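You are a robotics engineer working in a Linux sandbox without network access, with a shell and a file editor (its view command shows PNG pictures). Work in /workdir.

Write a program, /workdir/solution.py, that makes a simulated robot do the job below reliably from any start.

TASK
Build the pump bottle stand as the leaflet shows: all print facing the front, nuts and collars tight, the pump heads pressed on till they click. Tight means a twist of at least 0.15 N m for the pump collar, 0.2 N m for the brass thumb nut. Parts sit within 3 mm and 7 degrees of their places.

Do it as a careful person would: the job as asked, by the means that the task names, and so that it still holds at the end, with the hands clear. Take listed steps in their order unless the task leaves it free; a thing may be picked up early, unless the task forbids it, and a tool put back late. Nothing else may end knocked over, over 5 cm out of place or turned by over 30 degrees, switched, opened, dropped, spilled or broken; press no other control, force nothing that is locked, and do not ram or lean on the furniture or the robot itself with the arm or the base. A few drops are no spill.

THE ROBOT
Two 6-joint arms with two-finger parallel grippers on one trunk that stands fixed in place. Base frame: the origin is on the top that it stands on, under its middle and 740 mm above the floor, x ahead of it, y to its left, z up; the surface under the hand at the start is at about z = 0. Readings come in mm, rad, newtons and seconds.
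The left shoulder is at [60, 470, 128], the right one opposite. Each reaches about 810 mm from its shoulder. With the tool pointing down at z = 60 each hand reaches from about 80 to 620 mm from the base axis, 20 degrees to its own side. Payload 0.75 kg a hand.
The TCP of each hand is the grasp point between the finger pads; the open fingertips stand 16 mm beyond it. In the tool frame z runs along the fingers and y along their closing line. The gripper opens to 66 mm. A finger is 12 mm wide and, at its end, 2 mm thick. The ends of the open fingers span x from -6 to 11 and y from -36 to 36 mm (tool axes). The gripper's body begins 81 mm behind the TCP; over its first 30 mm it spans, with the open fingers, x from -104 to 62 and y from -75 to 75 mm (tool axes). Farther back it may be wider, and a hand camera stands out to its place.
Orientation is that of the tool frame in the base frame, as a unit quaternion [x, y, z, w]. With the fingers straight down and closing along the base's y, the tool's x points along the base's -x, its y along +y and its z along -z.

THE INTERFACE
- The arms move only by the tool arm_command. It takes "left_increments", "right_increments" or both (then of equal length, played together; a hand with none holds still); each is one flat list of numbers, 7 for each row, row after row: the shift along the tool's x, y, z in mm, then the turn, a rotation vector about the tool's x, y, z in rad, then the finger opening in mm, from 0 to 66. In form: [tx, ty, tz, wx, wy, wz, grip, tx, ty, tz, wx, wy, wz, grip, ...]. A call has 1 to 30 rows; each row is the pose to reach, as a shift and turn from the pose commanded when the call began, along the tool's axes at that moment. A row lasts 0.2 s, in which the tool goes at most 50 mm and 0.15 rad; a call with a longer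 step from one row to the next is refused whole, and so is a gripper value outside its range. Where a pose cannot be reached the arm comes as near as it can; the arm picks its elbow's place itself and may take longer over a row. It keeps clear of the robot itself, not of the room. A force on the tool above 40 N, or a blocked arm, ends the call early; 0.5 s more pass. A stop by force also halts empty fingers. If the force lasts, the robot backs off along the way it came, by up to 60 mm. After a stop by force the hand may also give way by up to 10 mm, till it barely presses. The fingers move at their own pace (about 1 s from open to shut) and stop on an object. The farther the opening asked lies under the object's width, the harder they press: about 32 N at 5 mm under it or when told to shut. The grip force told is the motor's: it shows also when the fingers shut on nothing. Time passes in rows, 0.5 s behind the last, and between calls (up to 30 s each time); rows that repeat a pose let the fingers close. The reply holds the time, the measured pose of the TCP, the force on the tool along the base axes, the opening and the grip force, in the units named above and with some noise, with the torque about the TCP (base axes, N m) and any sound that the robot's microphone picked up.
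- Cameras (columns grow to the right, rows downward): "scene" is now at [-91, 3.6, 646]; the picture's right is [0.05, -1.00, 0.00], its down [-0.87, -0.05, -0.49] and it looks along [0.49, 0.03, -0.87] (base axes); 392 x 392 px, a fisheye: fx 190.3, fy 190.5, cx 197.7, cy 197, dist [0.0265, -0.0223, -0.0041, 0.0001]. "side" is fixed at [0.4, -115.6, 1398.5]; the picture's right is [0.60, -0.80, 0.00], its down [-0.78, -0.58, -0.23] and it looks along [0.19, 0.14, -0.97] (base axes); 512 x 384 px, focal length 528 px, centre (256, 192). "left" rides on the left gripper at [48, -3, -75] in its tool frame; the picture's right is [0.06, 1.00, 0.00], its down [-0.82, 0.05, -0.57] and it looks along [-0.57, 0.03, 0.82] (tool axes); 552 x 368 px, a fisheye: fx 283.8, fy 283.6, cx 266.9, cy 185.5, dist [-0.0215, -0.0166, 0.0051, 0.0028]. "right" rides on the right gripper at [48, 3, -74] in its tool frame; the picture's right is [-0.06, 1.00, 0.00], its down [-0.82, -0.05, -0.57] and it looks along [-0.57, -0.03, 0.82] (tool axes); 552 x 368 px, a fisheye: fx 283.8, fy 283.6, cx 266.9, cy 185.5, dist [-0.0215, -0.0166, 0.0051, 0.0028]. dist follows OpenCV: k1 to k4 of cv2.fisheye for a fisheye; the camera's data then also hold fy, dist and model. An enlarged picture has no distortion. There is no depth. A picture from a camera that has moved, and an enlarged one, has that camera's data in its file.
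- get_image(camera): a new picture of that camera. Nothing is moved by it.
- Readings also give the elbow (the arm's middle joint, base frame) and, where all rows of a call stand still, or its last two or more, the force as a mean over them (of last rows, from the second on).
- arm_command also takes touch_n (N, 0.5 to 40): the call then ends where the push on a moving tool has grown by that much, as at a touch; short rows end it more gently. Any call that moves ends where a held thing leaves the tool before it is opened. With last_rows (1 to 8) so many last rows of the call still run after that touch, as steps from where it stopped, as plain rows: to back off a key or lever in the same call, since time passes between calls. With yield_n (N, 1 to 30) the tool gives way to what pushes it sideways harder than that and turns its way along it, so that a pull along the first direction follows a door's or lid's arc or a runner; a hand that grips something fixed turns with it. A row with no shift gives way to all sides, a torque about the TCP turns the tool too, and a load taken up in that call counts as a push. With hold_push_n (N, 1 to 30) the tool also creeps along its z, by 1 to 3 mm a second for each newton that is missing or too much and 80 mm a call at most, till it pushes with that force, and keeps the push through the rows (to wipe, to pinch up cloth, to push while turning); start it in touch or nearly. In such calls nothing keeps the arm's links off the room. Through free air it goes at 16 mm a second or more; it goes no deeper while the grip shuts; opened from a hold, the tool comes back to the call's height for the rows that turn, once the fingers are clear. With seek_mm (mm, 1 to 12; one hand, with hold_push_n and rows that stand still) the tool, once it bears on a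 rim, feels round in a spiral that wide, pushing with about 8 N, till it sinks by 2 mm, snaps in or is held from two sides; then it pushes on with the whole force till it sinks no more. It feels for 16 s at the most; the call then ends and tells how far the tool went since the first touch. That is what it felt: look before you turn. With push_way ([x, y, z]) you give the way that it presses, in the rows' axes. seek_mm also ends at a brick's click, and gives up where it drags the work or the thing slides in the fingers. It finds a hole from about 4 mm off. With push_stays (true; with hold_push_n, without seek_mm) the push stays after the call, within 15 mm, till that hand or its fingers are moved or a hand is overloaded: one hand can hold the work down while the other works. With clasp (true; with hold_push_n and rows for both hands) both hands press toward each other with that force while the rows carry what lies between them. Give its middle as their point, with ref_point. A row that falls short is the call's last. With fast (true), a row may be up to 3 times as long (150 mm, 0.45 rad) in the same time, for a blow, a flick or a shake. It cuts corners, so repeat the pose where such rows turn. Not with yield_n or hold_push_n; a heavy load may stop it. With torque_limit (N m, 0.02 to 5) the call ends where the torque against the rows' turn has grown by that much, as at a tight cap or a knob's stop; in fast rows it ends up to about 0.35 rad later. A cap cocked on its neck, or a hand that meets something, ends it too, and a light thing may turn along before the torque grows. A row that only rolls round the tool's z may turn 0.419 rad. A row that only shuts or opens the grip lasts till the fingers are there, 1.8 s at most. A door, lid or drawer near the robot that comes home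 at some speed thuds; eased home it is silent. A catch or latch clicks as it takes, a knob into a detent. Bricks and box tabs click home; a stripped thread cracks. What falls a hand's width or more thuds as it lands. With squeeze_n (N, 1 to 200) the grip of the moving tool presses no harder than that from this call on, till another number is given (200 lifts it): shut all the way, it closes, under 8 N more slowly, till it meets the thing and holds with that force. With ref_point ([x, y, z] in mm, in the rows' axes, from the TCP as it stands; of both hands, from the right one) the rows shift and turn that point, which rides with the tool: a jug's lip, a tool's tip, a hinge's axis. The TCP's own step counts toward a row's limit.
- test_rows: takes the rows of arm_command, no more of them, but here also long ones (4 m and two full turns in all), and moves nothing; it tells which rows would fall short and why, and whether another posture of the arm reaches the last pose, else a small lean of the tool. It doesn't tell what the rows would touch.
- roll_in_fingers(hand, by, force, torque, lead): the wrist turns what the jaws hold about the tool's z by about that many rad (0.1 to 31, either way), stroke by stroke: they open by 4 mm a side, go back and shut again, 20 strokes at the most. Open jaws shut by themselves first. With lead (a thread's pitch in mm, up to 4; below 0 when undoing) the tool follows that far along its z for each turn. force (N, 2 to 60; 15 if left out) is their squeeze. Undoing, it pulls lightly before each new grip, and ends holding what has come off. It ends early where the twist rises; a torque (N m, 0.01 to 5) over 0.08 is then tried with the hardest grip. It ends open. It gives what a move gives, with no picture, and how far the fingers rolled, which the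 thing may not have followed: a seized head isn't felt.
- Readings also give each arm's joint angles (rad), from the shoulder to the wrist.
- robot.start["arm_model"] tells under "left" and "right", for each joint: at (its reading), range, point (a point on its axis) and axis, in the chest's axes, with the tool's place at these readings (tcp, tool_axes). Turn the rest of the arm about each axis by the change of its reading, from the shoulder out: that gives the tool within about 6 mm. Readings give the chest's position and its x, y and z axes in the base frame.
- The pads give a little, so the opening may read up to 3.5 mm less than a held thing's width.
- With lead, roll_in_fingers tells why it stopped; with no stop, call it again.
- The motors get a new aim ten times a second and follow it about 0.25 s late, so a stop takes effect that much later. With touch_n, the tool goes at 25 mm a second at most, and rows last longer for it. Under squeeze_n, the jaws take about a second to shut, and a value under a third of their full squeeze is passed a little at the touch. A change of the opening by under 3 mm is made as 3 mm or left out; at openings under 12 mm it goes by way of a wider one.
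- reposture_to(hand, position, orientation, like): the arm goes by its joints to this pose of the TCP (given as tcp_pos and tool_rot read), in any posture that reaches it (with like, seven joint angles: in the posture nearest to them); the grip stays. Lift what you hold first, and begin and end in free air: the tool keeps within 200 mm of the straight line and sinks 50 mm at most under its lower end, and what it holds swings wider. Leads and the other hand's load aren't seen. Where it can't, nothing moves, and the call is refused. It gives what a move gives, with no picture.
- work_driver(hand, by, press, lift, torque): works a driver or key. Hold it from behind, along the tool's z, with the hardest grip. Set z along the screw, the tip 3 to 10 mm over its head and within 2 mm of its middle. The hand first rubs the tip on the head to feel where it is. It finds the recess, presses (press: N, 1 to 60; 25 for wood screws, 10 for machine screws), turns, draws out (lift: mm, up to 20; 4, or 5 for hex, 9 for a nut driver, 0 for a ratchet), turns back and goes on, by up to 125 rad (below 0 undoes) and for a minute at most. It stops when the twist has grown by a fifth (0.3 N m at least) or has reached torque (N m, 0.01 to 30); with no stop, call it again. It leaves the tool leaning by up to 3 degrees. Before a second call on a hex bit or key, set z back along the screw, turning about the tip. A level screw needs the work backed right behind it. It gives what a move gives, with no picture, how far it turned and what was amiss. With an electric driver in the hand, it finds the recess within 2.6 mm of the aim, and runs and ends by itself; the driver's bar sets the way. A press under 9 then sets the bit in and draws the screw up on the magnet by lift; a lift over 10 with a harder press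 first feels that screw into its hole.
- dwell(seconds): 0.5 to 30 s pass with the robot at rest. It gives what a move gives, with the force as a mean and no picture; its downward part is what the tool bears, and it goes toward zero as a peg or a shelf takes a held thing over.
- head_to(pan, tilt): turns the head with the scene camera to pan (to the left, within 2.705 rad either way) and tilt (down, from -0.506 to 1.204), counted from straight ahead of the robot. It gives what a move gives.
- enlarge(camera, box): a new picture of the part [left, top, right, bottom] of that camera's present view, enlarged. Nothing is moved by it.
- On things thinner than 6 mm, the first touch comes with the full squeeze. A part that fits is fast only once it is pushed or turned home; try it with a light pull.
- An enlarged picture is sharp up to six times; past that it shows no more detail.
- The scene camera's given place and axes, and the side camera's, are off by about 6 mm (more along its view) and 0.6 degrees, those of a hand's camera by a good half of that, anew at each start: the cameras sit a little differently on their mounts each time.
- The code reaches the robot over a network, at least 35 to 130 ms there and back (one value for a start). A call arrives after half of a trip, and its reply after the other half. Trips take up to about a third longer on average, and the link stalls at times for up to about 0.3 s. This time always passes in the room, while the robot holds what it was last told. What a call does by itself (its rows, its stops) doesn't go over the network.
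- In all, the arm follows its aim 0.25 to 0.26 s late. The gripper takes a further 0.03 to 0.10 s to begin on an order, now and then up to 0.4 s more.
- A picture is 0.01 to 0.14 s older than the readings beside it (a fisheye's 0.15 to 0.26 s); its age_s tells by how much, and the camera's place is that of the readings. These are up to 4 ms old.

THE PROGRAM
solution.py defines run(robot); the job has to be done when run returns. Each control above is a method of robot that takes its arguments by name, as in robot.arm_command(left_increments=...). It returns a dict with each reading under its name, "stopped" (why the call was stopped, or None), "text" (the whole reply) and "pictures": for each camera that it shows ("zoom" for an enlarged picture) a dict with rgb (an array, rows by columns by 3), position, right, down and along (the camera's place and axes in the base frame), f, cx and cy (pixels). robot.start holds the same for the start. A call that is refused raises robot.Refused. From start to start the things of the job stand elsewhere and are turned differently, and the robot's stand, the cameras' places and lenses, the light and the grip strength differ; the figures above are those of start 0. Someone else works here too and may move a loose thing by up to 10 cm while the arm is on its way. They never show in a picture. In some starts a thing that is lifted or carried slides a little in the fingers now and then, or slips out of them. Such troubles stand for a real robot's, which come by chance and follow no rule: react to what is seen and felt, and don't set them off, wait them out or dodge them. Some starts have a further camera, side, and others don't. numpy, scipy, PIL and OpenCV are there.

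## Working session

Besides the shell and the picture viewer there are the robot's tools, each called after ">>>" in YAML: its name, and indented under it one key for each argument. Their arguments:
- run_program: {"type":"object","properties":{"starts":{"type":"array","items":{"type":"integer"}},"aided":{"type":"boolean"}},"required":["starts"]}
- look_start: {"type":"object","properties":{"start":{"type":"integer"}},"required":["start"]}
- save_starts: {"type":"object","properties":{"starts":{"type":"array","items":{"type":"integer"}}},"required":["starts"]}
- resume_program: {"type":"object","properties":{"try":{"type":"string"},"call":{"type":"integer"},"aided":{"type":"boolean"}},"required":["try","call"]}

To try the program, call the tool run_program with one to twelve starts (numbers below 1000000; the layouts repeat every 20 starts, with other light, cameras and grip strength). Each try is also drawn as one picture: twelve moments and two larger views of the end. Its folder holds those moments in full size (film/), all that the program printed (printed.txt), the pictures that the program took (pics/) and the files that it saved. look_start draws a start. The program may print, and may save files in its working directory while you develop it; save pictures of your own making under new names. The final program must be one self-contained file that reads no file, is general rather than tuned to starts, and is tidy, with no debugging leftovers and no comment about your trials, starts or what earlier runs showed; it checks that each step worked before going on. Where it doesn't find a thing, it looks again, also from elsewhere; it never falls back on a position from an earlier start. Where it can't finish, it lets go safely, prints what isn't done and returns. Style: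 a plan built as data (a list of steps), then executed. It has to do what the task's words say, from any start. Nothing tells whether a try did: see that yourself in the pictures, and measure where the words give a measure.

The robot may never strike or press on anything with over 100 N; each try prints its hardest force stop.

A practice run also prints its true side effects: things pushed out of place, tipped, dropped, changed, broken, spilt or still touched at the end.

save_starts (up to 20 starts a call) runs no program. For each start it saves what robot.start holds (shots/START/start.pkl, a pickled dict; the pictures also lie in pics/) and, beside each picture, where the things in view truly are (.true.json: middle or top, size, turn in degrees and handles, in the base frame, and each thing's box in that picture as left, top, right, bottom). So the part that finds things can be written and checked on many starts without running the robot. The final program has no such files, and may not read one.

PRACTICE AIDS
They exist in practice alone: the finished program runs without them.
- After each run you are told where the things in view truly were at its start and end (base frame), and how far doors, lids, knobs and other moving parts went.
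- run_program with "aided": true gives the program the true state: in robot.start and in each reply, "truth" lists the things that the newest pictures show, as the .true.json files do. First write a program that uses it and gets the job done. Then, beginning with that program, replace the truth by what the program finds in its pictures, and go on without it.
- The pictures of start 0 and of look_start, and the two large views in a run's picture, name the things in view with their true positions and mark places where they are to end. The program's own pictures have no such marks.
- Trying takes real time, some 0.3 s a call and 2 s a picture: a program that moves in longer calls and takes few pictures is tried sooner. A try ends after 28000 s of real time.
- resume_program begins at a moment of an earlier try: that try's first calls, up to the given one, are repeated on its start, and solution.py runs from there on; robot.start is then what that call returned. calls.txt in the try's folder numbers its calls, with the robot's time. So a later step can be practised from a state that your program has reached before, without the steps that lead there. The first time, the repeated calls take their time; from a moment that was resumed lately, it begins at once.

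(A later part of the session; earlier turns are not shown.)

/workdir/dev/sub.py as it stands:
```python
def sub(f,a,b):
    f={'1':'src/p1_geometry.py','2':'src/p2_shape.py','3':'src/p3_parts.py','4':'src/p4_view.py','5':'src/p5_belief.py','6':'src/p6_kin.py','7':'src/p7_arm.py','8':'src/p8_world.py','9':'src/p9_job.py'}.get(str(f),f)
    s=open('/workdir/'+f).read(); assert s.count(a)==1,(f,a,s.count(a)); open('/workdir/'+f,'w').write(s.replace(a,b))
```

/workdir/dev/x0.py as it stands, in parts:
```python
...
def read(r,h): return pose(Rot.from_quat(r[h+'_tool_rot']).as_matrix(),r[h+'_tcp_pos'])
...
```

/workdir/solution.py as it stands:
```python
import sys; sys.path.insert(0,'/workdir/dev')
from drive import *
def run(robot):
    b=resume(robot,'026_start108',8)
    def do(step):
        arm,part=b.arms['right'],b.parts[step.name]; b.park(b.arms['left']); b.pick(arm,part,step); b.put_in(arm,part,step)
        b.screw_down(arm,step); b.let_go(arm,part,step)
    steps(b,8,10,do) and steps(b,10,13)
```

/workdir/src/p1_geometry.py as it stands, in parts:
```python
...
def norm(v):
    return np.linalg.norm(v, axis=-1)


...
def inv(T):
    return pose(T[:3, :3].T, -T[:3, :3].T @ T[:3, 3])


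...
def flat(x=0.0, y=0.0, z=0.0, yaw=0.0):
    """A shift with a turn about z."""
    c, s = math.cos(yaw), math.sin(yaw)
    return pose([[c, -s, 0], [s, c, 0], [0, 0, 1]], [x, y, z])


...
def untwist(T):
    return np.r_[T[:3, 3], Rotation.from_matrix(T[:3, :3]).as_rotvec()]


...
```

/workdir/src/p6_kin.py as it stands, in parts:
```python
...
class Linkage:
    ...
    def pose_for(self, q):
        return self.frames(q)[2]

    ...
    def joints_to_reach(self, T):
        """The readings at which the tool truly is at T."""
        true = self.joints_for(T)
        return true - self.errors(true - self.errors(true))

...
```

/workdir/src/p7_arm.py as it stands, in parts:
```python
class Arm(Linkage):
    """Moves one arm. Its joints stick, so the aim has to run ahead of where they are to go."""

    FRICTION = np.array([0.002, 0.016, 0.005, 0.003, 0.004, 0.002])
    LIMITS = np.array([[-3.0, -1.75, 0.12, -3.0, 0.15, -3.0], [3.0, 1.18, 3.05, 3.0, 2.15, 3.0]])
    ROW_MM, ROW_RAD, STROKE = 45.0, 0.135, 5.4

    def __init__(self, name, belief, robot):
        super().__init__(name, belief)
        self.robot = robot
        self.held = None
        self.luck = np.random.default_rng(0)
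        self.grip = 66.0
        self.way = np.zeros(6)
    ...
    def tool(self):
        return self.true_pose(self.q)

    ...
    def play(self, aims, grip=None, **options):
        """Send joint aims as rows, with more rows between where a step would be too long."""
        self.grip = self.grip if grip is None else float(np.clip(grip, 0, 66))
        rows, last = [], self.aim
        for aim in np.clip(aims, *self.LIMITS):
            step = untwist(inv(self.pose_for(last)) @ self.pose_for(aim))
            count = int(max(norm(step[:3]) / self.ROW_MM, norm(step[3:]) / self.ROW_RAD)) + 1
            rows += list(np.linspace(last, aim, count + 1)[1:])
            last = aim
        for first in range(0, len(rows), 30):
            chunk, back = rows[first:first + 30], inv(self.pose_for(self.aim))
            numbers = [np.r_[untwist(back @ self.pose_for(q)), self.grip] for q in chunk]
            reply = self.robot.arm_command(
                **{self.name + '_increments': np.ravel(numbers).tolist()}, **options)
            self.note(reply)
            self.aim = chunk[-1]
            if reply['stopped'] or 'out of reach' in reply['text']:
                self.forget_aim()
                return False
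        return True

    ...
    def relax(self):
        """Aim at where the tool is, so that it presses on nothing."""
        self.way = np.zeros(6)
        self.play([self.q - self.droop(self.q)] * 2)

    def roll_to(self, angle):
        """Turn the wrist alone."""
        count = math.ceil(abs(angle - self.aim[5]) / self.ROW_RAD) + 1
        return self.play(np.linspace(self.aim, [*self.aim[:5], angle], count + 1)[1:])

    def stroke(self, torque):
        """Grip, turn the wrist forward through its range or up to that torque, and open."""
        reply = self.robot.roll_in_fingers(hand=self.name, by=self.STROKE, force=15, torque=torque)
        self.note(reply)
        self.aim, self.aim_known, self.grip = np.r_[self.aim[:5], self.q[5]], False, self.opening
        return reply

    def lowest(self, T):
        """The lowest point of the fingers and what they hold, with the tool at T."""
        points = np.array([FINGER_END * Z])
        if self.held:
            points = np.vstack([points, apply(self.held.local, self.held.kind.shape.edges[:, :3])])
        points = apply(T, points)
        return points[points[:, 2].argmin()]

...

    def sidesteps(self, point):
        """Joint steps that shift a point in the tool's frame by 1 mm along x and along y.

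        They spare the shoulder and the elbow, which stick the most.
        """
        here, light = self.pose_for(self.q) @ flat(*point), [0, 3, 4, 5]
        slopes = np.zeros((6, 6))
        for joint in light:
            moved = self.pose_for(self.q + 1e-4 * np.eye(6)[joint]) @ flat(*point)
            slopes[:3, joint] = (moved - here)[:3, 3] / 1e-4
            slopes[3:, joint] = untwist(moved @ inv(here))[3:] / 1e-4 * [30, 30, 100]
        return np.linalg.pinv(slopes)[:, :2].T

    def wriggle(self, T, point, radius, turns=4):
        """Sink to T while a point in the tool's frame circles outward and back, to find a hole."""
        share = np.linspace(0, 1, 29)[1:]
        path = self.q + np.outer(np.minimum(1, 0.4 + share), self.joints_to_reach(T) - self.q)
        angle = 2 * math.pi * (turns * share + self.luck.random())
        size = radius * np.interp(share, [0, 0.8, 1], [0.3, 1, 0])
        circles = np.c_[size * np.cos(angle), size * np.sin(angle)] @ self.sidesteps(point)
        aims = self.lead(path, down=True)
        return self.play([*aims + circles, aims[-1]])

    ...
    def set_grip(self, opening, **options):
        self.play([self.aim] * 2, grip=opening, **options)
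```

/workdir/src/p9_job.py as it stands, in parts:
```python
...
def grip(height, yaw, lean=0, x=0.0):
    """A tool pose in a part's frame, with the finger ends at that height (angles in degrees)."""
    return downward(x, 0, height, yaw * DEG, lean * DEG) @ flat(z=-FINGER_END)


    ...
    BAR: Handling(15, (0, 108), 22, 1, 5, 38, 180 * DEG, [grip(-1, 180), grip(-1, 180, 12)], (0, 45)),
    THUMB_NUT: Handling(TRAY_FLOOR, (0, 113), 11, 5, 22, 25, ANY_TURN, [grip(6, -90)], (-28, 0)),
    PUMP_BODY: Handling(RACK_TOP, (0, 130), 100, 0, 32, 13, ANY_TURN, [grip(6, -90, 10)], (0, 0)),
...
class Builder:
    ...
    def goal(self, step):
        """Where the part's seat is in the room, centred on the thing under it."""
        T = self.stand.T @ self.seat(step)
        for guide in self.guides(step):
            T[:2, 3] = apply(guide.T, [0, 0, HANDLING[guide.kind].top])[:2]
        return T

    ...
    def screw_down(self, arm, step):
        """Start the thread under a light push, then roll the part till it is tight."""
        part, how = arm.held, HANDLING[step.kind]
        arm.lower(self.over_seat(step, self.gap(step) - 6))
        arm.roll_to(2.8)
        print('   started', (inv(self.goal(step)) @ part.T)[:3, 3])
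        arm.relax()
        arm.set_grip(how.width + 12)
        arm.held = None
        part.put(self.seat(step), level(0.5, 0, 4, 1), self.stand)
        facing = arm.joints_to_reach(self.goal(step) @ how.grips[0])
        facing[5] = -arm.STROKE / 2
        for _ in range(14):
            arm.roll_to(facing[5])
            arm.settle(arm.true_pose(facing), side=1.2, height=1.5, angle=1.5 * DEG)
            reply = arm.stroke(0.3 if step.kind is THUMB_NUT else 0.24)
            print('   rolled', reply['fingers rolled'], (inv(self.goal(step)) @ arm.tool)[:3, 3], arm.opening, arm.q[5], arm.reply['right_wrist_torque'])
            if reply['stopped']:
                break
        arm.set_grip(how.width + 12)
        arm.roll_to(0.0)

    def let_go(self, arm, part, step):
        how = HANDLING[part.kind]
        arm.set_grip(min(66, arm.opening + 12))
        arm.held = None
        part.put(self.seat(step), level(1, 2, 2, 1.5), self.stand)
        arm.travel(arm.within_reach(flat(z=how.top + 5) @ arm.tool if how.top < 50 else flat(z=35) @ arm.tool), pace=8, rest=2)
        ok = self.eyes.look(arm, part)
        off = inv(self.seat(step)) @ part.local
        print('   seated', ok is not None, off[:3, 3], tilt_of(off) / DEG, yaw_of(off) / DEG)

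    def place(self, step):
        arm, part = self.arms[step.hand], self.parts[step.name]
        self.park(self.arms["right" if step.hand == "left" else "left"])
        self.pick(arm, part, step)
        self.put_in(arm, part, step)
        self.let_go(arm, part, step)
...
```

View /workdir/pics/t.png

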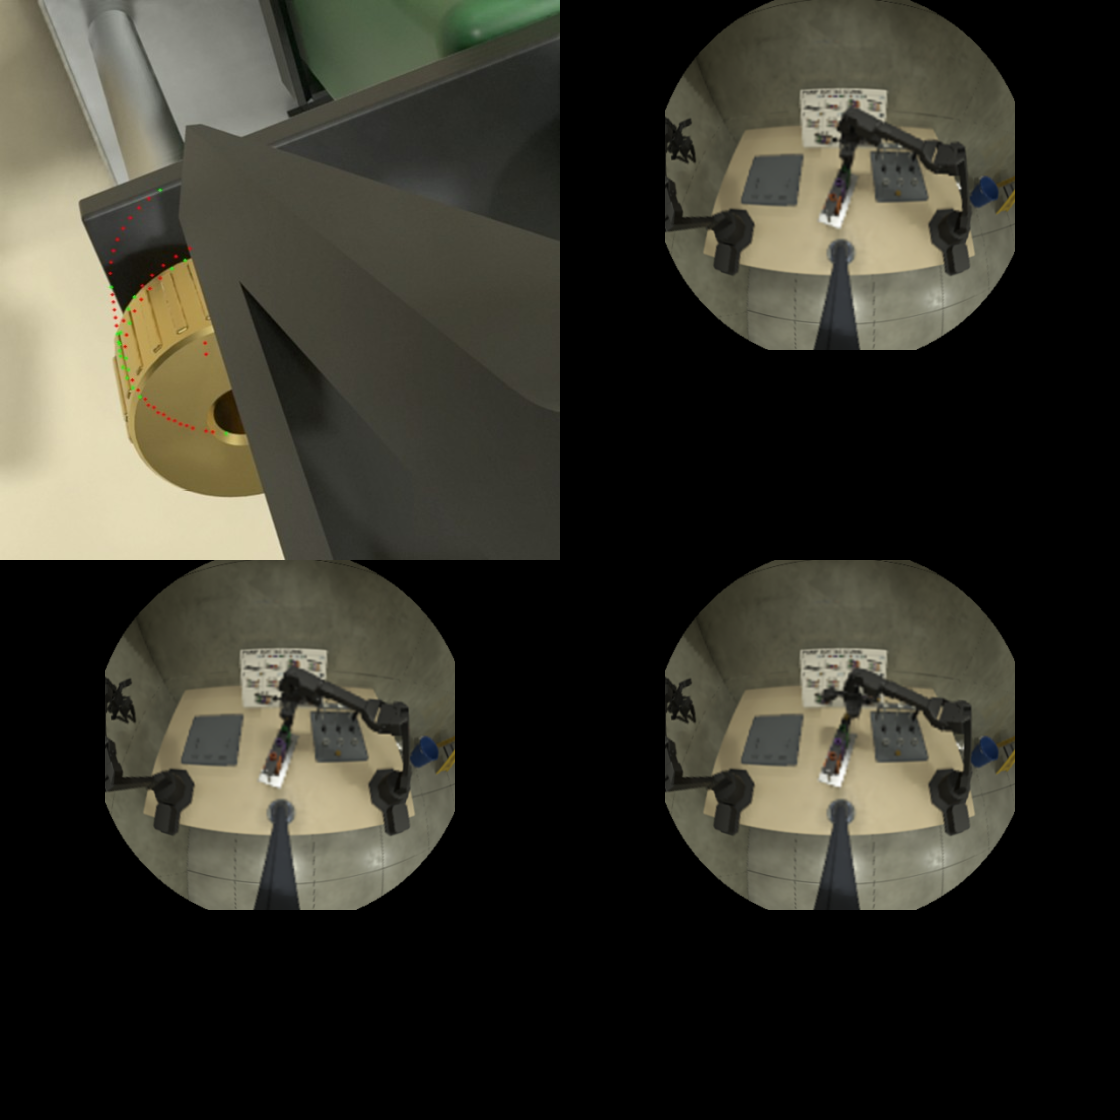

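```bash
cd /workdir; PYTHONPATH=dev python3 - <<'EOF'
from sub import sub
s=open('src/p7_arm.py').read()
a=s.index('    def stroke('); b=s.index('    def lowest(')
s=s[:a]+s[b:]
a=s.index('    def roll_to('); b=s.index('    def lowest(')
s=s[:a]+'''    def roll_to(self, angle, pace=0.4, **options):
        """Turn the wrist alone, at a pace in rad a row."""
        count = math.ceil(abs(angle - self.aim[5]) / pace + 0.01)
        return self.play(np.linspace(self.aim, [*self.aim[:5], angle], count + 1)[1:], **options)

    @property
    def twist(self):
        """The torque with which the wrist turns clockwise, seen from behind (N m)."""
        return -self.tool[:3, 2] @ self.reply[self.name + '_wrist_torque']

    def centre(self, point):
        """Nudge the TCP to a point, leaving the shoulder at ease."""
        for _ in range(5):
            miss = point - self.tool[:3, 3]
            if norm(miss[:2]) < 1.3 and abs(miss[2]) < 1.5:
                return
            self.play([self.aim + 0.7 * miss @ self.sidesteps(np.zeros(3), (0, 2, 3, 4))])

'''+s[b:]
a=s.index('    def sidesteps('); b=s.index('    def wriggle(')
s=s[:a]+'''    def sidesteps(self, point, joints):
        """Steps of these joints that shift a point in the tool's frame by 1 mm along x, y and z."""
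        here, slopes = self.pose_for(self.q) @ flat(*point), np.zeros((6, 6))
        for joint in joints:
            moved = self.pose_for(self.q + 1e-4 * np.eye(6)[joint]) @ flat(*point)
            slopes[:3, joint] = (moved - here)[:3, 3] / 1e-4
            slopes[3:, joint] = untwist(moved @ inv(here))[3:] / 1e-4 * 30
        return np.linalg.pinv(slopes)[:, :3].T

'''+s[b:]
open('src/p7_arm.py','w').write(s)
sub(7,"circles = np.c_[size * np.cos(angle), size * np.sin(angle)] @ self.sidesteps(point)","sideways = self.sidesteps(point, (0, 3, 4, 5))[:2]\n        circles = np.c_[size * np.cos(angle), size * np.sin(angle)] @ sideways")
sub(7,"""            count = int(max(norm(step[:3]) / self.ROW_MM, norm(step[3:]) / self.ROW_RAD)) + 1
""","""            swing = norm(step[3:]) / (self.ROW_RAD if (aim - last)[:5].any() else self.ROW_ROLL)
            count = int(max(norm(step[:3]) / self.ROW_MM, swing)) + 1
""")
sub(7,"ROW_MM, ROW_RAD, STROKE = 45.0, 0.135, 5.4","ROW_MM, ROW_RAD, ROW_ROLL, ROLL = 45.0, 0.135, 0.41, 2.75")
s=open('src/p9_job.py').read()
a=s.index('        facing = arm.joints_to_reach(self.goal'); b=s.index('    def let_go(')
s=s[:a]+'''        for _ in range(14):
            arm.roll_to(-arm.ROLL)
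            arm.centre((self.goal(step) @ how.grips[0])[:3, 3])
            p0 = (inv(self.goal(step)) @ arm.tool)[:3, 3]
            arm.set_grip(0, squeeze_n=12)
            free = arm.roll_to(arm.ROLL, 0.2, torque_limit=0.1)
            print('   rolled', p0, (inv(self.goal(step)) @ arm.tool)[:3, 3], arm.opening, arm.q[5], arm.twist)
            if not free:
                break
            arm.set_grip(how.width + 12)
        print('CK', self.robot.n)
        arm.relax()
        arm.set_grip(how.width + 12)
        arm.roll_to(-1.0)
        arm.centre((self.goal(step) @ how.grips[0])[:3, 3])
        arm.set_grip(0, squeeze_n=200)
        for _ in range(30):
            arm.roll_to(arm.aim[5] + 0.03)
            print('   tighten', (inv(self.goal(step)) @ arm.tool)[:3, 3], arm.q[5].round(3), (arm.aim[5] - arm.q[5]).round(3), arm.twist.round(2))
            if arm.twist > 0.4:
                break
        arm.relax()
        arm.set_grip(how.width + 12)

'''+s[b:]
s=s.replace("[grip(6, -90)], (-28, 0)","[grip(5, -90)], (-28, 0)").replace("arm.roll_to(2.8)","arm.roll_to(arm.ROLL, 0.2)")
open('src/p9_job.py','w').write(s)
EOF
sed -i 's/steps(b,8,10,do) and steps(b,10,13)/steps(b,8,9,do)/' solution.py
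```

```text
(no output)
```

>>> resume_program:
  try: "026_start108"
  call: 261

```text
start 108: the program ran to its end; ended at 731 s after 107 calls; force stops 0; side effects: none; picture: runs/032_start108/film.png
truly, at the start (base frame, mm): bottle stand middle [331.0, 15.0, 62.0], turned -143.0 degrees; shampoo bottle middle [388.0, 331.0, 65.0], turned 111.0 degrees; shampoo sign middle [231.0, 257.0, 17.0], turned -89.0 degrees; pump body middle [440.0, -200.0, 72.0], turned -90.0 degrees; conditioner bottle middle [417.0, 225.0, 65.0], turned -33.0 degrees; conditioner sign middle [230.0, 397.0, 17.0], turned -89.0 degrees; pump body middle [440.0, -270.0, 72.0], turned -90.0 degrees; body wash bottle middle [405.0, 413.0, 65.0], turned -89.0 degrees; body wash sign middle [231.0, 327.0, 17.0], turned -89.0 degrees; pump body middle [440.0, -340.0, 72.0], turned -90.0 degrees; locking bar middle [306.0, 328.0, 18.0], turned -89.0 degrees; pump collar middle [305.0, -200.0, 13.0], turned -90.0 degrees; pump head middle [364.0, -200.0, 17.0], turned -90.0 degrees; pump collar middle [305.0, -270.0, 13.0], turned -90.0 degrees; pump head middle [364.0, -270.0, 17.0], turned -90.0 degrees; pump collar middle [305.0, -340.0, 13.0], turned -90.0 degrees
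truly, at the end (base frame, mm): bottle stand middle [236.0, 4.0, 62.0], turned 160.0 degrees; shampoo bottle middle [293.0, -17.0, 69.0], turned 160.0 degrees; shampoo sign middle [307.0, 18.0, 21.0], turned 160.0 degrees; pump body middle [440.0, -200.0, 72.0], turned -90.0 degrees; conditioner bottle middle [236.0, 4.0, 69.0], turned 160.0 degrees; conditioner sign middle [248.0, 40.0, 21.0], turned 160.0 degrees; pump body middle [440.0, -270.0, 72.0], turned -90.0 degrees; body wash bottle middle [177.0, 25.0, 69.0], turned 160.0 degrees; body wash sign middle [190.0, 62.0, 21.0], turned 160.0 degrees; pump body middle [440.0, -340.0, 72.0], turned -90.0 degrees; locking bar middle [236.0, 5.0, 111.0], turned -20.0 degrees; pump collar middle [305.0, -200.0, 13.0], turned -90.0 degrees; pump head middle [364.0, -200.0, 17.0], turned -90.0 degrees; pump collar middle [305.0, -270.0, 13.0], turned -90.0 degrees; pump head middle [364.0, -270.0, 17.0], turned -90.0 degrees; pump collar middle [305.0, -340.0, 13.0], turned -90.0 degrees
```

```bash
cd /workdir; d=$(ls -d runs/* | tail -1); grep -vE "held\): ok|stopped=None|settle True [0-3] |grip [1-9][0-9]+ " $d/log.txt | cut -c1-420 | tail -n +8; tail -5 $d/printed.txt
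```

```text
   [284] see stand: ok 1.00 s0.8 d=[-0.5 -0.1 -0.2] [-0.  0.  0.]
   [284] see locking bar: ok 0.85 s1.7 d=[0.2 0.1 0.2] [0.3 0.1 0.2]
   wriggled 4 [-0.23 -1.16  4.77] [-0.7 -0.9  5.5]
   started [-0.45  0.68  4.35]
   [297] grip 0 -> 24.3 force 12.5
   rolled [ 0.19  0.58 22.47] [-0.52  1.39 23.88] 24.3 2.739933557968379 -0.0009428833616433607
   [303] grip 0 -> 23.9 force 10.1
   rolled [-0.03 -0.04 20.21] [-0.22  0.53 19.58] 23.9 2.7372454554383774 0.06056613711344701
   [307] grip 0 -> 24.3 force 10.0
   rolled [-0.09  0.16 19.69] [-0.35  0.6  19.08] 23.9 2.745355376268948 0.04043226128455152
   [312] grip 0 -> 23.9 force 9.3
   rolled [ 0.15  0.67 19.58] [-0.55  0.85 19.39] 23.6 2.7392751545525003 0.0201072011639374
   [316] grip 0 -> 24.3 force 12.2
   rolled [-0.12  0.25 20.29] [-0.61  0.72 19.78] 24.3 2.7405417486288695 0.03028236823473681
   [320] grip 0 -> 23.9 force 12.3
   rolled [-0.08 -0.16 20.9 ] [-0.58  0.63 20.58] 23.9 2.7407218613160236 0.0603125352666121
   [324] grip 0 -> 23.9 force 10.1
   [325] arm_command stopped=stopped in row 13 (right hand): the torque grew by the amount asked; the commanded pose is now the measured one: right joints allow a turn about the tool's z of: [3.665, -2.443] | stopped in row 13 (right hand): the torque grew by the amount asked; the commanded pose is now the measured one
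   rolled [-0.11 -0.38 21.3 ] [-2.5   3.04 20.9 ] 23.9 -0.5876324736473583 -0.1303315809359529
CK 325
   [333] grip 0 -> 23.9 force 26.1
   tighten [-0.54  0.52 21.54] -1.004 0.034 0.21
   tighten [-0.32  0.48 21.47] -0.976 0.036 0.21
   tighten [-0.28  0.38 21.57] -0.947 0.037 0.2
   tighten [-0.25  0.61 21.66] -0.91 0.03 0.15
   tighten [-0.07  0.66 21.57] -0.878 0.028 0.15
   tighten [-0.17  0.95 21.76] -0.848 0.028 0.13
   tighten [-0.11  1.07 21.7 ] -0.815 0.025 0.09
   tighten [ 0.08  2.31 21.87] -0.789 0.029 0.06
   tighten [ 0.12  2.21 21.98] -0.758 0.028 0.18
   tighten [ 0.12  1.89 21.88] -0.732 0.032 0.17
   tighten [ 0.49  2.98 22.16] -0.706 0.036 0.24
   tighten [ 0.49  2.66 22.07] -0.676 0.036 0.28
   tighten [ 0.43  2.54 22.05] -0.647 0.037 0.3
   tighten [ 0.37  2.4  22.07] -0.62 0.04 0.37
   tighten [ 0.25  2.15 21.97] -0.592 0.042 0.37
   tighten [ 0.25  2.15 22.09] -0.569 0.049 0.36
   tighten [ 0.97  2.83 23.45] -0.53 0.04 0.3
   tighten [ 0.25  2.14 22.3 ] -0.502 0.042 0.32
   tighten [ 0.19  2.02 22.29] -0.478 0.048 0.33
   tighten [ 0.12  2.2  22.5 ] -0.438 0.038 0.31
   tighten [ 0.05  2.4  22.48] -0.41 0.04 0.29
   tighten [-0.01  2.27 22.59] -0.374 0.034 0.24
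   tighten [-0.13  2.01 22.6 ] -0.346 0.036 0.25
   tighten [-0.49  2.42 22.7 ] -0.313 0.033 0.21
   tighten [-0.58  2.39 22.69] -0.29 0.04 0.21
   tighten [-0.8   2.12 22.77] -0.254 0.034 0.18
   tighten [-0.9   2.07 22.79] -0.222 0.032 0.13
   tighten [-0.9   2.08 23.09] -0.193 0.033 0.12
   tighten [-0.97  2.58 23.29] -0.157 0.027 0.09
   tighten [-1.16  2.52 23.38] -0.131 0.031 0.2
   [368] see left thumb nut: FAIL 0.25 s3.8 d=[-1.6  3.6  1. ] [-1.5 -0.4 -0.1]
   seated False [0. 0. 0.] 0.0 0.0
== end call 368 t=731
```

```bash
cd /workdir; wc -l src/*.py dev/*.py; cat solution.py; cat dev/drive.py; cat src/p7_arm.py
```

```text
    83 src/p1_geometry.py
   112 src/p2_shape.py
   153 src/p3_parts.py
   145 src/p4_view.py
    68 src/p5_belief.py
    78 src/p6_kin.py
   232 src/p7_arm.py
   277 src/p8_world.py
   411 src/p9_job.py
    24 dev/ba.py
    33 dev/c1.py
    18 dev/c2.py
    16 dev/c3.py
    22 dev/c4.py
    19 dev/c5.py
    23 dev/d1.py
    16 dev/d2.py
    21 dev/d3.py
    62 dev/drive.py
    10 dev/f1.py
    16 dev/f2.py
    35 dev/f3.py
    16 dev/f4.py
    26 dev/f5.py
    18 dev/f6.py
    33 dev/f7.py
    32 dev/f8.py
    15 dev/g1.py
    34 dev/k0.py
    16 dev/k1.py
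    19 dev/k2.py
     8 dev/k3.py
    44 dev/kin.py
    48 dev/lib.py
    10 dev/ov.py
     9 dev/rig.py
     3 dev/sub.py
    21 dev/t1.py
    10 dev/tile.py
   154 dev/vis0.py
    43 dev/x0.py
  2433 total
import sys; sys.path.insert(0,'/workdir/dev')
from drive import *
def run(robot):
    b=resume(robot,'026_start108',8)
    def do(step):
        arm,part=b.arms['right'],b.parts[step.name]; b.park(b.arms['left']); b.pick(arm,part,step); b.put_in(arm,part,step)
        b.screw_down(arm,step); b.let_go(arm,part,step)
    steps(b,8,9,do)
"""dev driver: runs the plan with logging, overlays and checkpoints"""
import sys; sys.path.insert(0,'/workdir/dev')
import lib,io,traceback,json
from lib import *
class Robo:
    def __init__(s,robot,n=0): s._r=robot; s.start=robot.start; s.Refused=robot.Refused; s.n=n; s.t=0
    def __getattr__(s,name):
        def f(**k):
            r=getattr(s._r,name)(**k); s.n+=1; s.t=r.get('time_s',s.t)
            txt=r['text']
            if r.get('stopped') or name in('roll_in_fingers',) or any(x in k for x in('seek_mm','hold_push_n','torque_limit')) or 'out of reach' in txt or 'sound' in txt.lower() or 'hear' in txt.lower():
                keep=[l for l in txt.split('\n') if not l.startswith(('left_','right_','chest','head ','time_s'))]
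                print(f'   [{s.n}] {name} stopped={r.get("stopped")}:',' | '.join(keep)[:400])
            return r
        return f
STATE=dict(robot=None,fits=[],k=0)
_match=Eyes.match; _measure=Eyes.measure; _settle=Arm.settle; _grip=Arm.set_grip
def match(self,view,shape,nominal,keys,screens,*a):
    before=nominal(); fit=_match(self,view,shape,nominal,keys,screens,*a); STATE['fits'].append((view,shape,screens,fit,before)); return fit
def measure(self,view,thing,*doubts):
    STATE['fits']=[]; ok=_measure(self,view,thing,*doubts); F=[f for f in STATE['fits'] if f[3]]; n=STATE['robot'].n
    if not F: return ok
    view,shape,screens,fit,before=([f for f in F if f[3].mean is self.belief.mean] or [max(F,key=lambda f:f[3].share)])[0]
    d=inv(before)@fit.seen
    if view.arm or not ok or STATE.get('all'):
        print(f'   [{n}] see {thing.name}{" (held)" if isinstance(thing.parent,Arm) else ""}: {"ok" if ok else "FAIL"} {"/".join("%.2f"%f[3].share for f in F)} s{fit.surprise:.1f} d={d[:3,3].round(1)} {(untwist(d)[3:]/DEG).round(1)}')
        os.makedirs('ov',exist_ok=True); STATE['k']+=1
        cv2.imwrite(f'ov/{n:04d}_{STATE["k"]:03d}.jpg',draw(view,shape,fit.seen,screens),[cv2.IMWRITE_JPEG_QUALITY,90])
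    return ok
def settle(self,T,point=(0,0,0),*a,**k):
    n=STATE['robot'].n; m0=apply(T,point)-apply(self.tool,point); r=_settle(self,T,point,*a,**k); m=apply(T,point)-apply(self.tool,point)
    print(f'   [{n}] settle {r} {STATE["robot"].n-n} calls miss {m0.round(1)} -> {m.round(1)} {norm(untwist(inv(T)@self.tool)[3:])/DEG:.1f}deg strain {self.strain():.1f}'); return r
def set_grip(self,o,**k):
    r=_grip(self,o,**k); print(f'   [{STATE["robot"].n}] grip {o:.0f} -> {self.opening:.1f} force {self.reply[self.name+"_grip_force"]}'); return r
Eyes.match=match; Eyes.measure=measure; Arm.settle=settle; Arm.set_grip=set_grip
def named():
    d={k:v for k,v in vars(lib).items() if isinstance(v,Kind)}; d['PLAN']=PLAN; return d
class P(pickle.Pickler):
    def persistent_id(s,o):
        if isinstance(o,Robo): return 'robot'
        if isinstance(o,Kind) or o is PLAN: return [k for k,v in named().items() if v is o][0]
class U(pickle.Unpickler):
    def persistent_load(s,i): return STATE['robot'] if i=='robot' else named()[i]
def checkpoint(b,i):
    os.makedirs('ck',exist_ok=True)
    for v in b.eyes.lenses.values(): v._maps={}
    with open(f'ck/{i}.pkl','wb') as f: P(f).dump((b,b.robot.n))
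def resume(robot,run,i):
    quiet(); run=os.path.basename(glob.glob(f'/workdir/runs/{run}*')[0])
    R=STATE['robot']=Robo(robot); b,R.n=U(open(f'/workdir/runs/{run}/ck/{i}.pkl','rb')).load(); return b
def quiet():
    f=open('log.txt','w',buffering=1); sys.stdout=f
def begin(robot):
    quiet()
    R=STATE['robot']=Robo(robot); b=Builder(R,PLAN); b.survey()
    print('survey',[(t.name,t.T[:2,3].round().tolist()) if t.base is not None else (t.name,None) for t in b.things if t.base is None or t.kind is STAND]); return b
def steps(b,first,last,do=None):
    for i in range(first,last):
        s=PLAN[i]; checkpoint(b,i); print(f'== {i} {s.name} call {b.robot.n} t={b.robot.t:.0f}')
        try: (do or (lambda s:s.action(b,s)))(s)
        except Exception as e: print('!!',repr(e),[(f.name,f.lineno) for f in traceback.extract_tb(e.__traceback__) if 'src' in f.filename]); return False
    checkpoint(b,last); print(f'== end call {b.robot.n} t={b.robot.t:.0f}'); return True


class Arm(Linkage):
    """Moves one arm. Its joints stick, so the aim has to run ahead of where they are to go."""

    FRICTION = np.array([0.002, 0.016, 0.005, 0.003, 0.004, 0.002])
    LIMITS = np.array([[-3.0, -1.75, 0.12, -3.0, 0.15, -3.0], [3.0, 1.18, 3.05, 3.0, 2.15, 3.0]])
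    ROW_MM, ROW_RAD, ROW_ROLL, ROLL = 45.0, 0.135, 0.41, 2.75

    def __init__(self, name, belief, robot):
        super().__init__(name, belief)
        self.robot = robot
        self.held = None
        self.luck = np.random.default_rng(0)
        self.grip = 66.0
        self.way = np.zeros(6)
        self.sag = np.array([0, 0.02, 0.008, 0, 0, 0])
        self.note(robot.start)
        self.aim, self.aim_known = self.q, False

    def note(self, reply):
        """Take this arm's readings from a reply."""
        rotation = Rotation.from_quat(reply[self.name + '_tool_rot']).as_matrix()
        self.q = self.joints_for(pose(rotation, reply[self.name + '_tcp_pos']))
        self.opening = reply[self.name + '_grip_width']
        self.force = np.array(reply[self.name + '_wrist_force'])
        self.reply = reply

    @property
    def tool(self):
        return self.true_pose(self.q)

    def can_reach(self, T, margin=12.0):
        if norm(apply(T, -HAND * Z) - self.shoulder) > norm(UPPER_ARM) + FOREARM - margin:
            return False
        q = self.joints_to_reach(T)
        return bool(np.all((q > self.LIMITS[0] + 0.05) & (q < self.LIMITS[1] - 0.05)))

    def meets_robot(self, T):
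        """Whether the robot's own body is in the way at T, or a little nearer to the shoulder."""
        T = flat(*2 * unit((self.shoulder - T[:3, 3])[:2])) @ T
        q = self.joints_to_reach(T)
        row = np.r_[untwist(inv(self.pose_for(self.aim)) @ self.pose_for(q)), 60]
        text = self.robot.test_rows(**{self.name + '_increments': row.tolist()})['text']
        return 'no clear posture' in text

    def play(self, aims, grip=None, **options):
        """Send joint aims as rows, with more rows between where a step would be too long."""
        self.grip = self.grip if grip is None else float(np.clip(grip, 0, 66))
        rows, last = [], self.aim
        for aim in np.clip(aims, *self.LIMITS):
            step = untwist(inv(self.pose_for(last)) @ self.pose_for(aim))
            swing = norm(step[3:]) / (self.ROW_RAD if (aim - last)[:5].any() else self.ROW_ROLL)
            count = int(max(norm(step[:3]) / self.ROW_MM, swing)) + 1
            rows += list(np.linspace(last, aim, count + 1)[1:])
            last = aim
        for first in range(0, len(rows), 30):
            chunk, back = rows[first:first + 30], inv(self.pose_for(self.aim))
            numbers = [np.r_[untwist(back @ self.pose_for(q)), self.grip] for q in chunk]
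            reply = self.robot.arm_command(
                **{self.name + '_increments': np.ravel(numbers).tolist()}, **options)
            self.note(reply)
            self.aim = chunk[-1]
            if reply['stopped'] or 'out of reach' in reply['text']:
                self.forget_aim()
                return False
        return True

    def forget_aim(self):
        """After a stop or a move that the robot made by itself, guess where it is aiming."""
        reset = 'is now the measured one' in self.reply['text']
        self.aim = self.q if reset else self.q - self.droop(self.q)
        self.aim_known, self.way = False, np.zeros(6)

    def restore_aim(self, q):
        """Go to joint angles in free air by an absolute command, so the aim is known again."""
        T = self.pose_for(q)
        like = np.insert(q * [-self.side, 1, 1, -self.side, 1, -self.side], 2, 0)
        self.note(self.robot.reposture_to(
            hand=self.name, position=T[:3, 3].tolist(), like=like.tolist(),
            orientation=Rotation.from_matrix(T[:3, :3]).as_quat().tolist()))
        self.aim, self.aim_known, self.way = q, not self.reply['stopped'], np.zeros(6)

    def droop(self, q):
        """How far the joints rest from their aims by weight alone."""
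        reach = norm((self.pose_for(q)[:3, 3] - self.shoulder)[:2])
        return self.sag * [1, reach / 480, 1, 1, 1, 1]

    def strain(self):
        """How far the tool is held off the place that it would take in free air."""
        free = self.pose_for(self.aim + self.droop(self.q) - self.way * self.FRICTION)
        return norm((free - self.pose_for(self.q))[:3, 3])

    def lead(self, path, down=False):
        """The aims for a path of joint readings, each joint led by its friction.

        With down, the shoulder and the elbow are led downward whichever way they go.
        """
        aims, passed = [], self.q
        for q in path:
            moved = np.abs(q - passed) > 0.003
            self.way = np.where(moved, np.sign(q - passed), self.way)
            self.way[1:3] = 1 if down else self.way[1:3]
            passed = np.where(moved, q, passed)
            aims.append(q - self.droop(q) + self.way * self.FRICTION)
        return aims

    def follow(self, path, rest=0, free=True, **options):
        """Run through joint readings; in free air, learn from it how the joints sag."""
        start, aims = self.q, self.lead(path)
        arrived = self.play(aims + aims[-1:] * rest, **options)
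        if arrived and free:
            slid = np.abs(path[-1] - start) > 0.01
            self.sag = np.clip(self.sag + slid * 0.5 * (self.q - path[-1]), -0.06, 0.06)
        return arrived

    def route(self, poses, pace):
        """Joint readings, row by row, through the poses; the pace is in mm a row.

        The tool goes straight, but by its joints where it has to turn far.
        """
        path, last = [], self.q
        for T in poses:
            q, before = self.joints_to_reach(T), self.true_pose(last)
            step, swing = untwist(inv(before) @ T), np.abs(q - last).max()
            count = math.ceil(max(norm(step[:3]) / pace, swing / 0.11, 0.1))
            for share in np.linspace(0, 1, count + 1)[1:]:
                path.append(self.joints_to_reach(before @ twist(share * step)) if swing < 0.7
                            else last + share * (q - last))
            last = q
        return path

    def travel(self, *poses, pace=25.0, rest=1, **options):
        """Move through free air."""
        if not self.follow(self.route(poses, pace), rest, **options):
            raise Trouble(f'the {self.name} arm was stopped on its way')

    def lower(self, T, pace=2.5):
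        """Go down to T, or lean on what is in the way."""
        aims = self.lead(self.route([T], pace), down=True)
        if not self.play(aims + aims[-1:]):
            raise Trouble(f'the {self.name} arm was stopped on its way down')

    def relax(self):
        """Aim at where the tool is, so that it presses on nothing."""
        self.way = np.zeros(6)
        self.play([self.q - self.droop(self.q)] * 2)

    def roll_to(self, angle, pace=0.4, **options):
        """Turn the wrist alone, at a pace in rad a row."""
        count = math.ceil(abs(angle - self.aim[5]) / pace + 0.01)
        return self.play(np.linspace(self.aim, [*self.aim[:5], angle], count + 1)[1:], **options)

    @property
    def twist(self):
        """The torque with which the wrist turns clockwise, seen from behind (N m)."""
        return -self.tool[:3, 2] @ self.reply[self.name + '_wrist_torque']

    def centre(self, point):
        """Nudge the TCP to a point, leaving the shoulder at ease."""
        for _ in range(5):
            miss = point - self.tool[:3, 3]
            if norm(miss[:2]) < 1.3 and abs(miss[2]) < 1.5:
                return
            self.play([self.aim + 0.7 * miss @ self.sidesteps(np.zeros(3), (0, 2, 3, 4))])

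    def lowest(self, T):
        """The lowest point of the fingers and what they hold, with the tool at T."""
        points = np.array([FINGER_END * Z])
        if self.held:
            points = np.vstack([points, apply(self.held.local, self.held.kind.shape.edges[:, :3])])
        points = apply(T, points)
        return points[points[:, 2].argmin()]

    def within_reach(self, T):
        """The pose T, leant about its lowest point if it can't be reached otherwise."""
        pivot = self.lowest(T)
        axis = unit(np.cross(pivot - self.shoulder, Z))
        for lean in np.arange(0, 41, 2) * DEG:
            leant = flat(*pivot) @ turn(lean * axis) @ flat(*-pivot) @ T
            if self.can_reach(leant):
                return leant
        raise Trouble(f'the {self.name} arm can not reach there')

    def raised(self, T, height):
        """The pose over T at which nothing of the hand or its load is under that height."""
        return self.within_reach(flat(z=max(0, height - self.lowest(T)[2])) @ T)

    def sidesteps(self, point, joints):
        """Steps of these joints that shift a point in the tool's frame by 1 mm along x, y and z."""
        here, slopes = self.pose_for(self.q) @ flat(*point), np.zeros((6, 6))
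        for joint in joints:
            moved = self.pose_for(self.q + 1e-4 * np.eye(6)[joint]) @ flat(*point)
            slopes[:3, joint] = (moved - here)[:3, 3] / 1e-4
            slopes[3:, joint] = untwist(moved @ inv(here))[3:] / 1e-4 * 30
        return np.linalg.pinv(slopes)[:, :3].T

    def wriggle(self, T, point, radius, turns=4):
        """Sink to T while a point in the tool's frame circles outward and back, to find a hole."""
        share = np.linspace(0, 1, 29)[1:]
        path = self.q + np.outer(np.minimum(1, 0.4 + share), self.joints_to_reach(T) - self.q)
        angle = 2 * math.pi * (turns * share + self.luck.random())
        size = radius * np.interp(share, [0, 0.8, 1], [0.3, 1, 0])
        sideways = self.sidesteps(point, (0, 3, 4, 5))[:2]
        circles = np.c_[size * np.cos(angle), size * np.sin(angle)] @ sideways
        aims = self.lead(path, down=True)
        return self.play([*aims + circles, aims[-1]])

    def settle(self, T, point=(0, 0, 0), side=0.6, height=1.5, angle=0.7 * DEG, tries=12):
        """Nudge the tool till a point in its frame is where it would be with the tool at T."""
        first = self.aim
        for attempt in range(tries):
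            miss = apply(T, point) - apply(self.tool, point)
            twisted = norm(untwist(inv(T) @ self.tool)[3:])
            ease = 1 + 0.6 * attempt / tries
            level = abs(miss[2]) < height * ease
            if level and norm(miss[:2]) < side * ease and twisted < angle * ease:
                return True
            if self.strain() > 16:
                self.play([first])
                return False
            step = self.joints_to_reach(flat(z=-miss[2]) @ T if level else T) - self.q
            kick = np.zeros(6)
            if not level and step[1] * self.way[1] <= 0:
                kick[1] = (np.sign(step[1]) - self.way[1]) * self.FRICTION[1] * 0.8
                self.way[1] = np.sign(step[1])
            if not self.play([self.aim + 0.7 * step + kick]):
                raise Trouble(f'the {self.name} arm was stopped while lining up')
        return False

    def set_grip(self, opening, **options):
        self.play([self.aim] * 2, grip=opening, **options)
```

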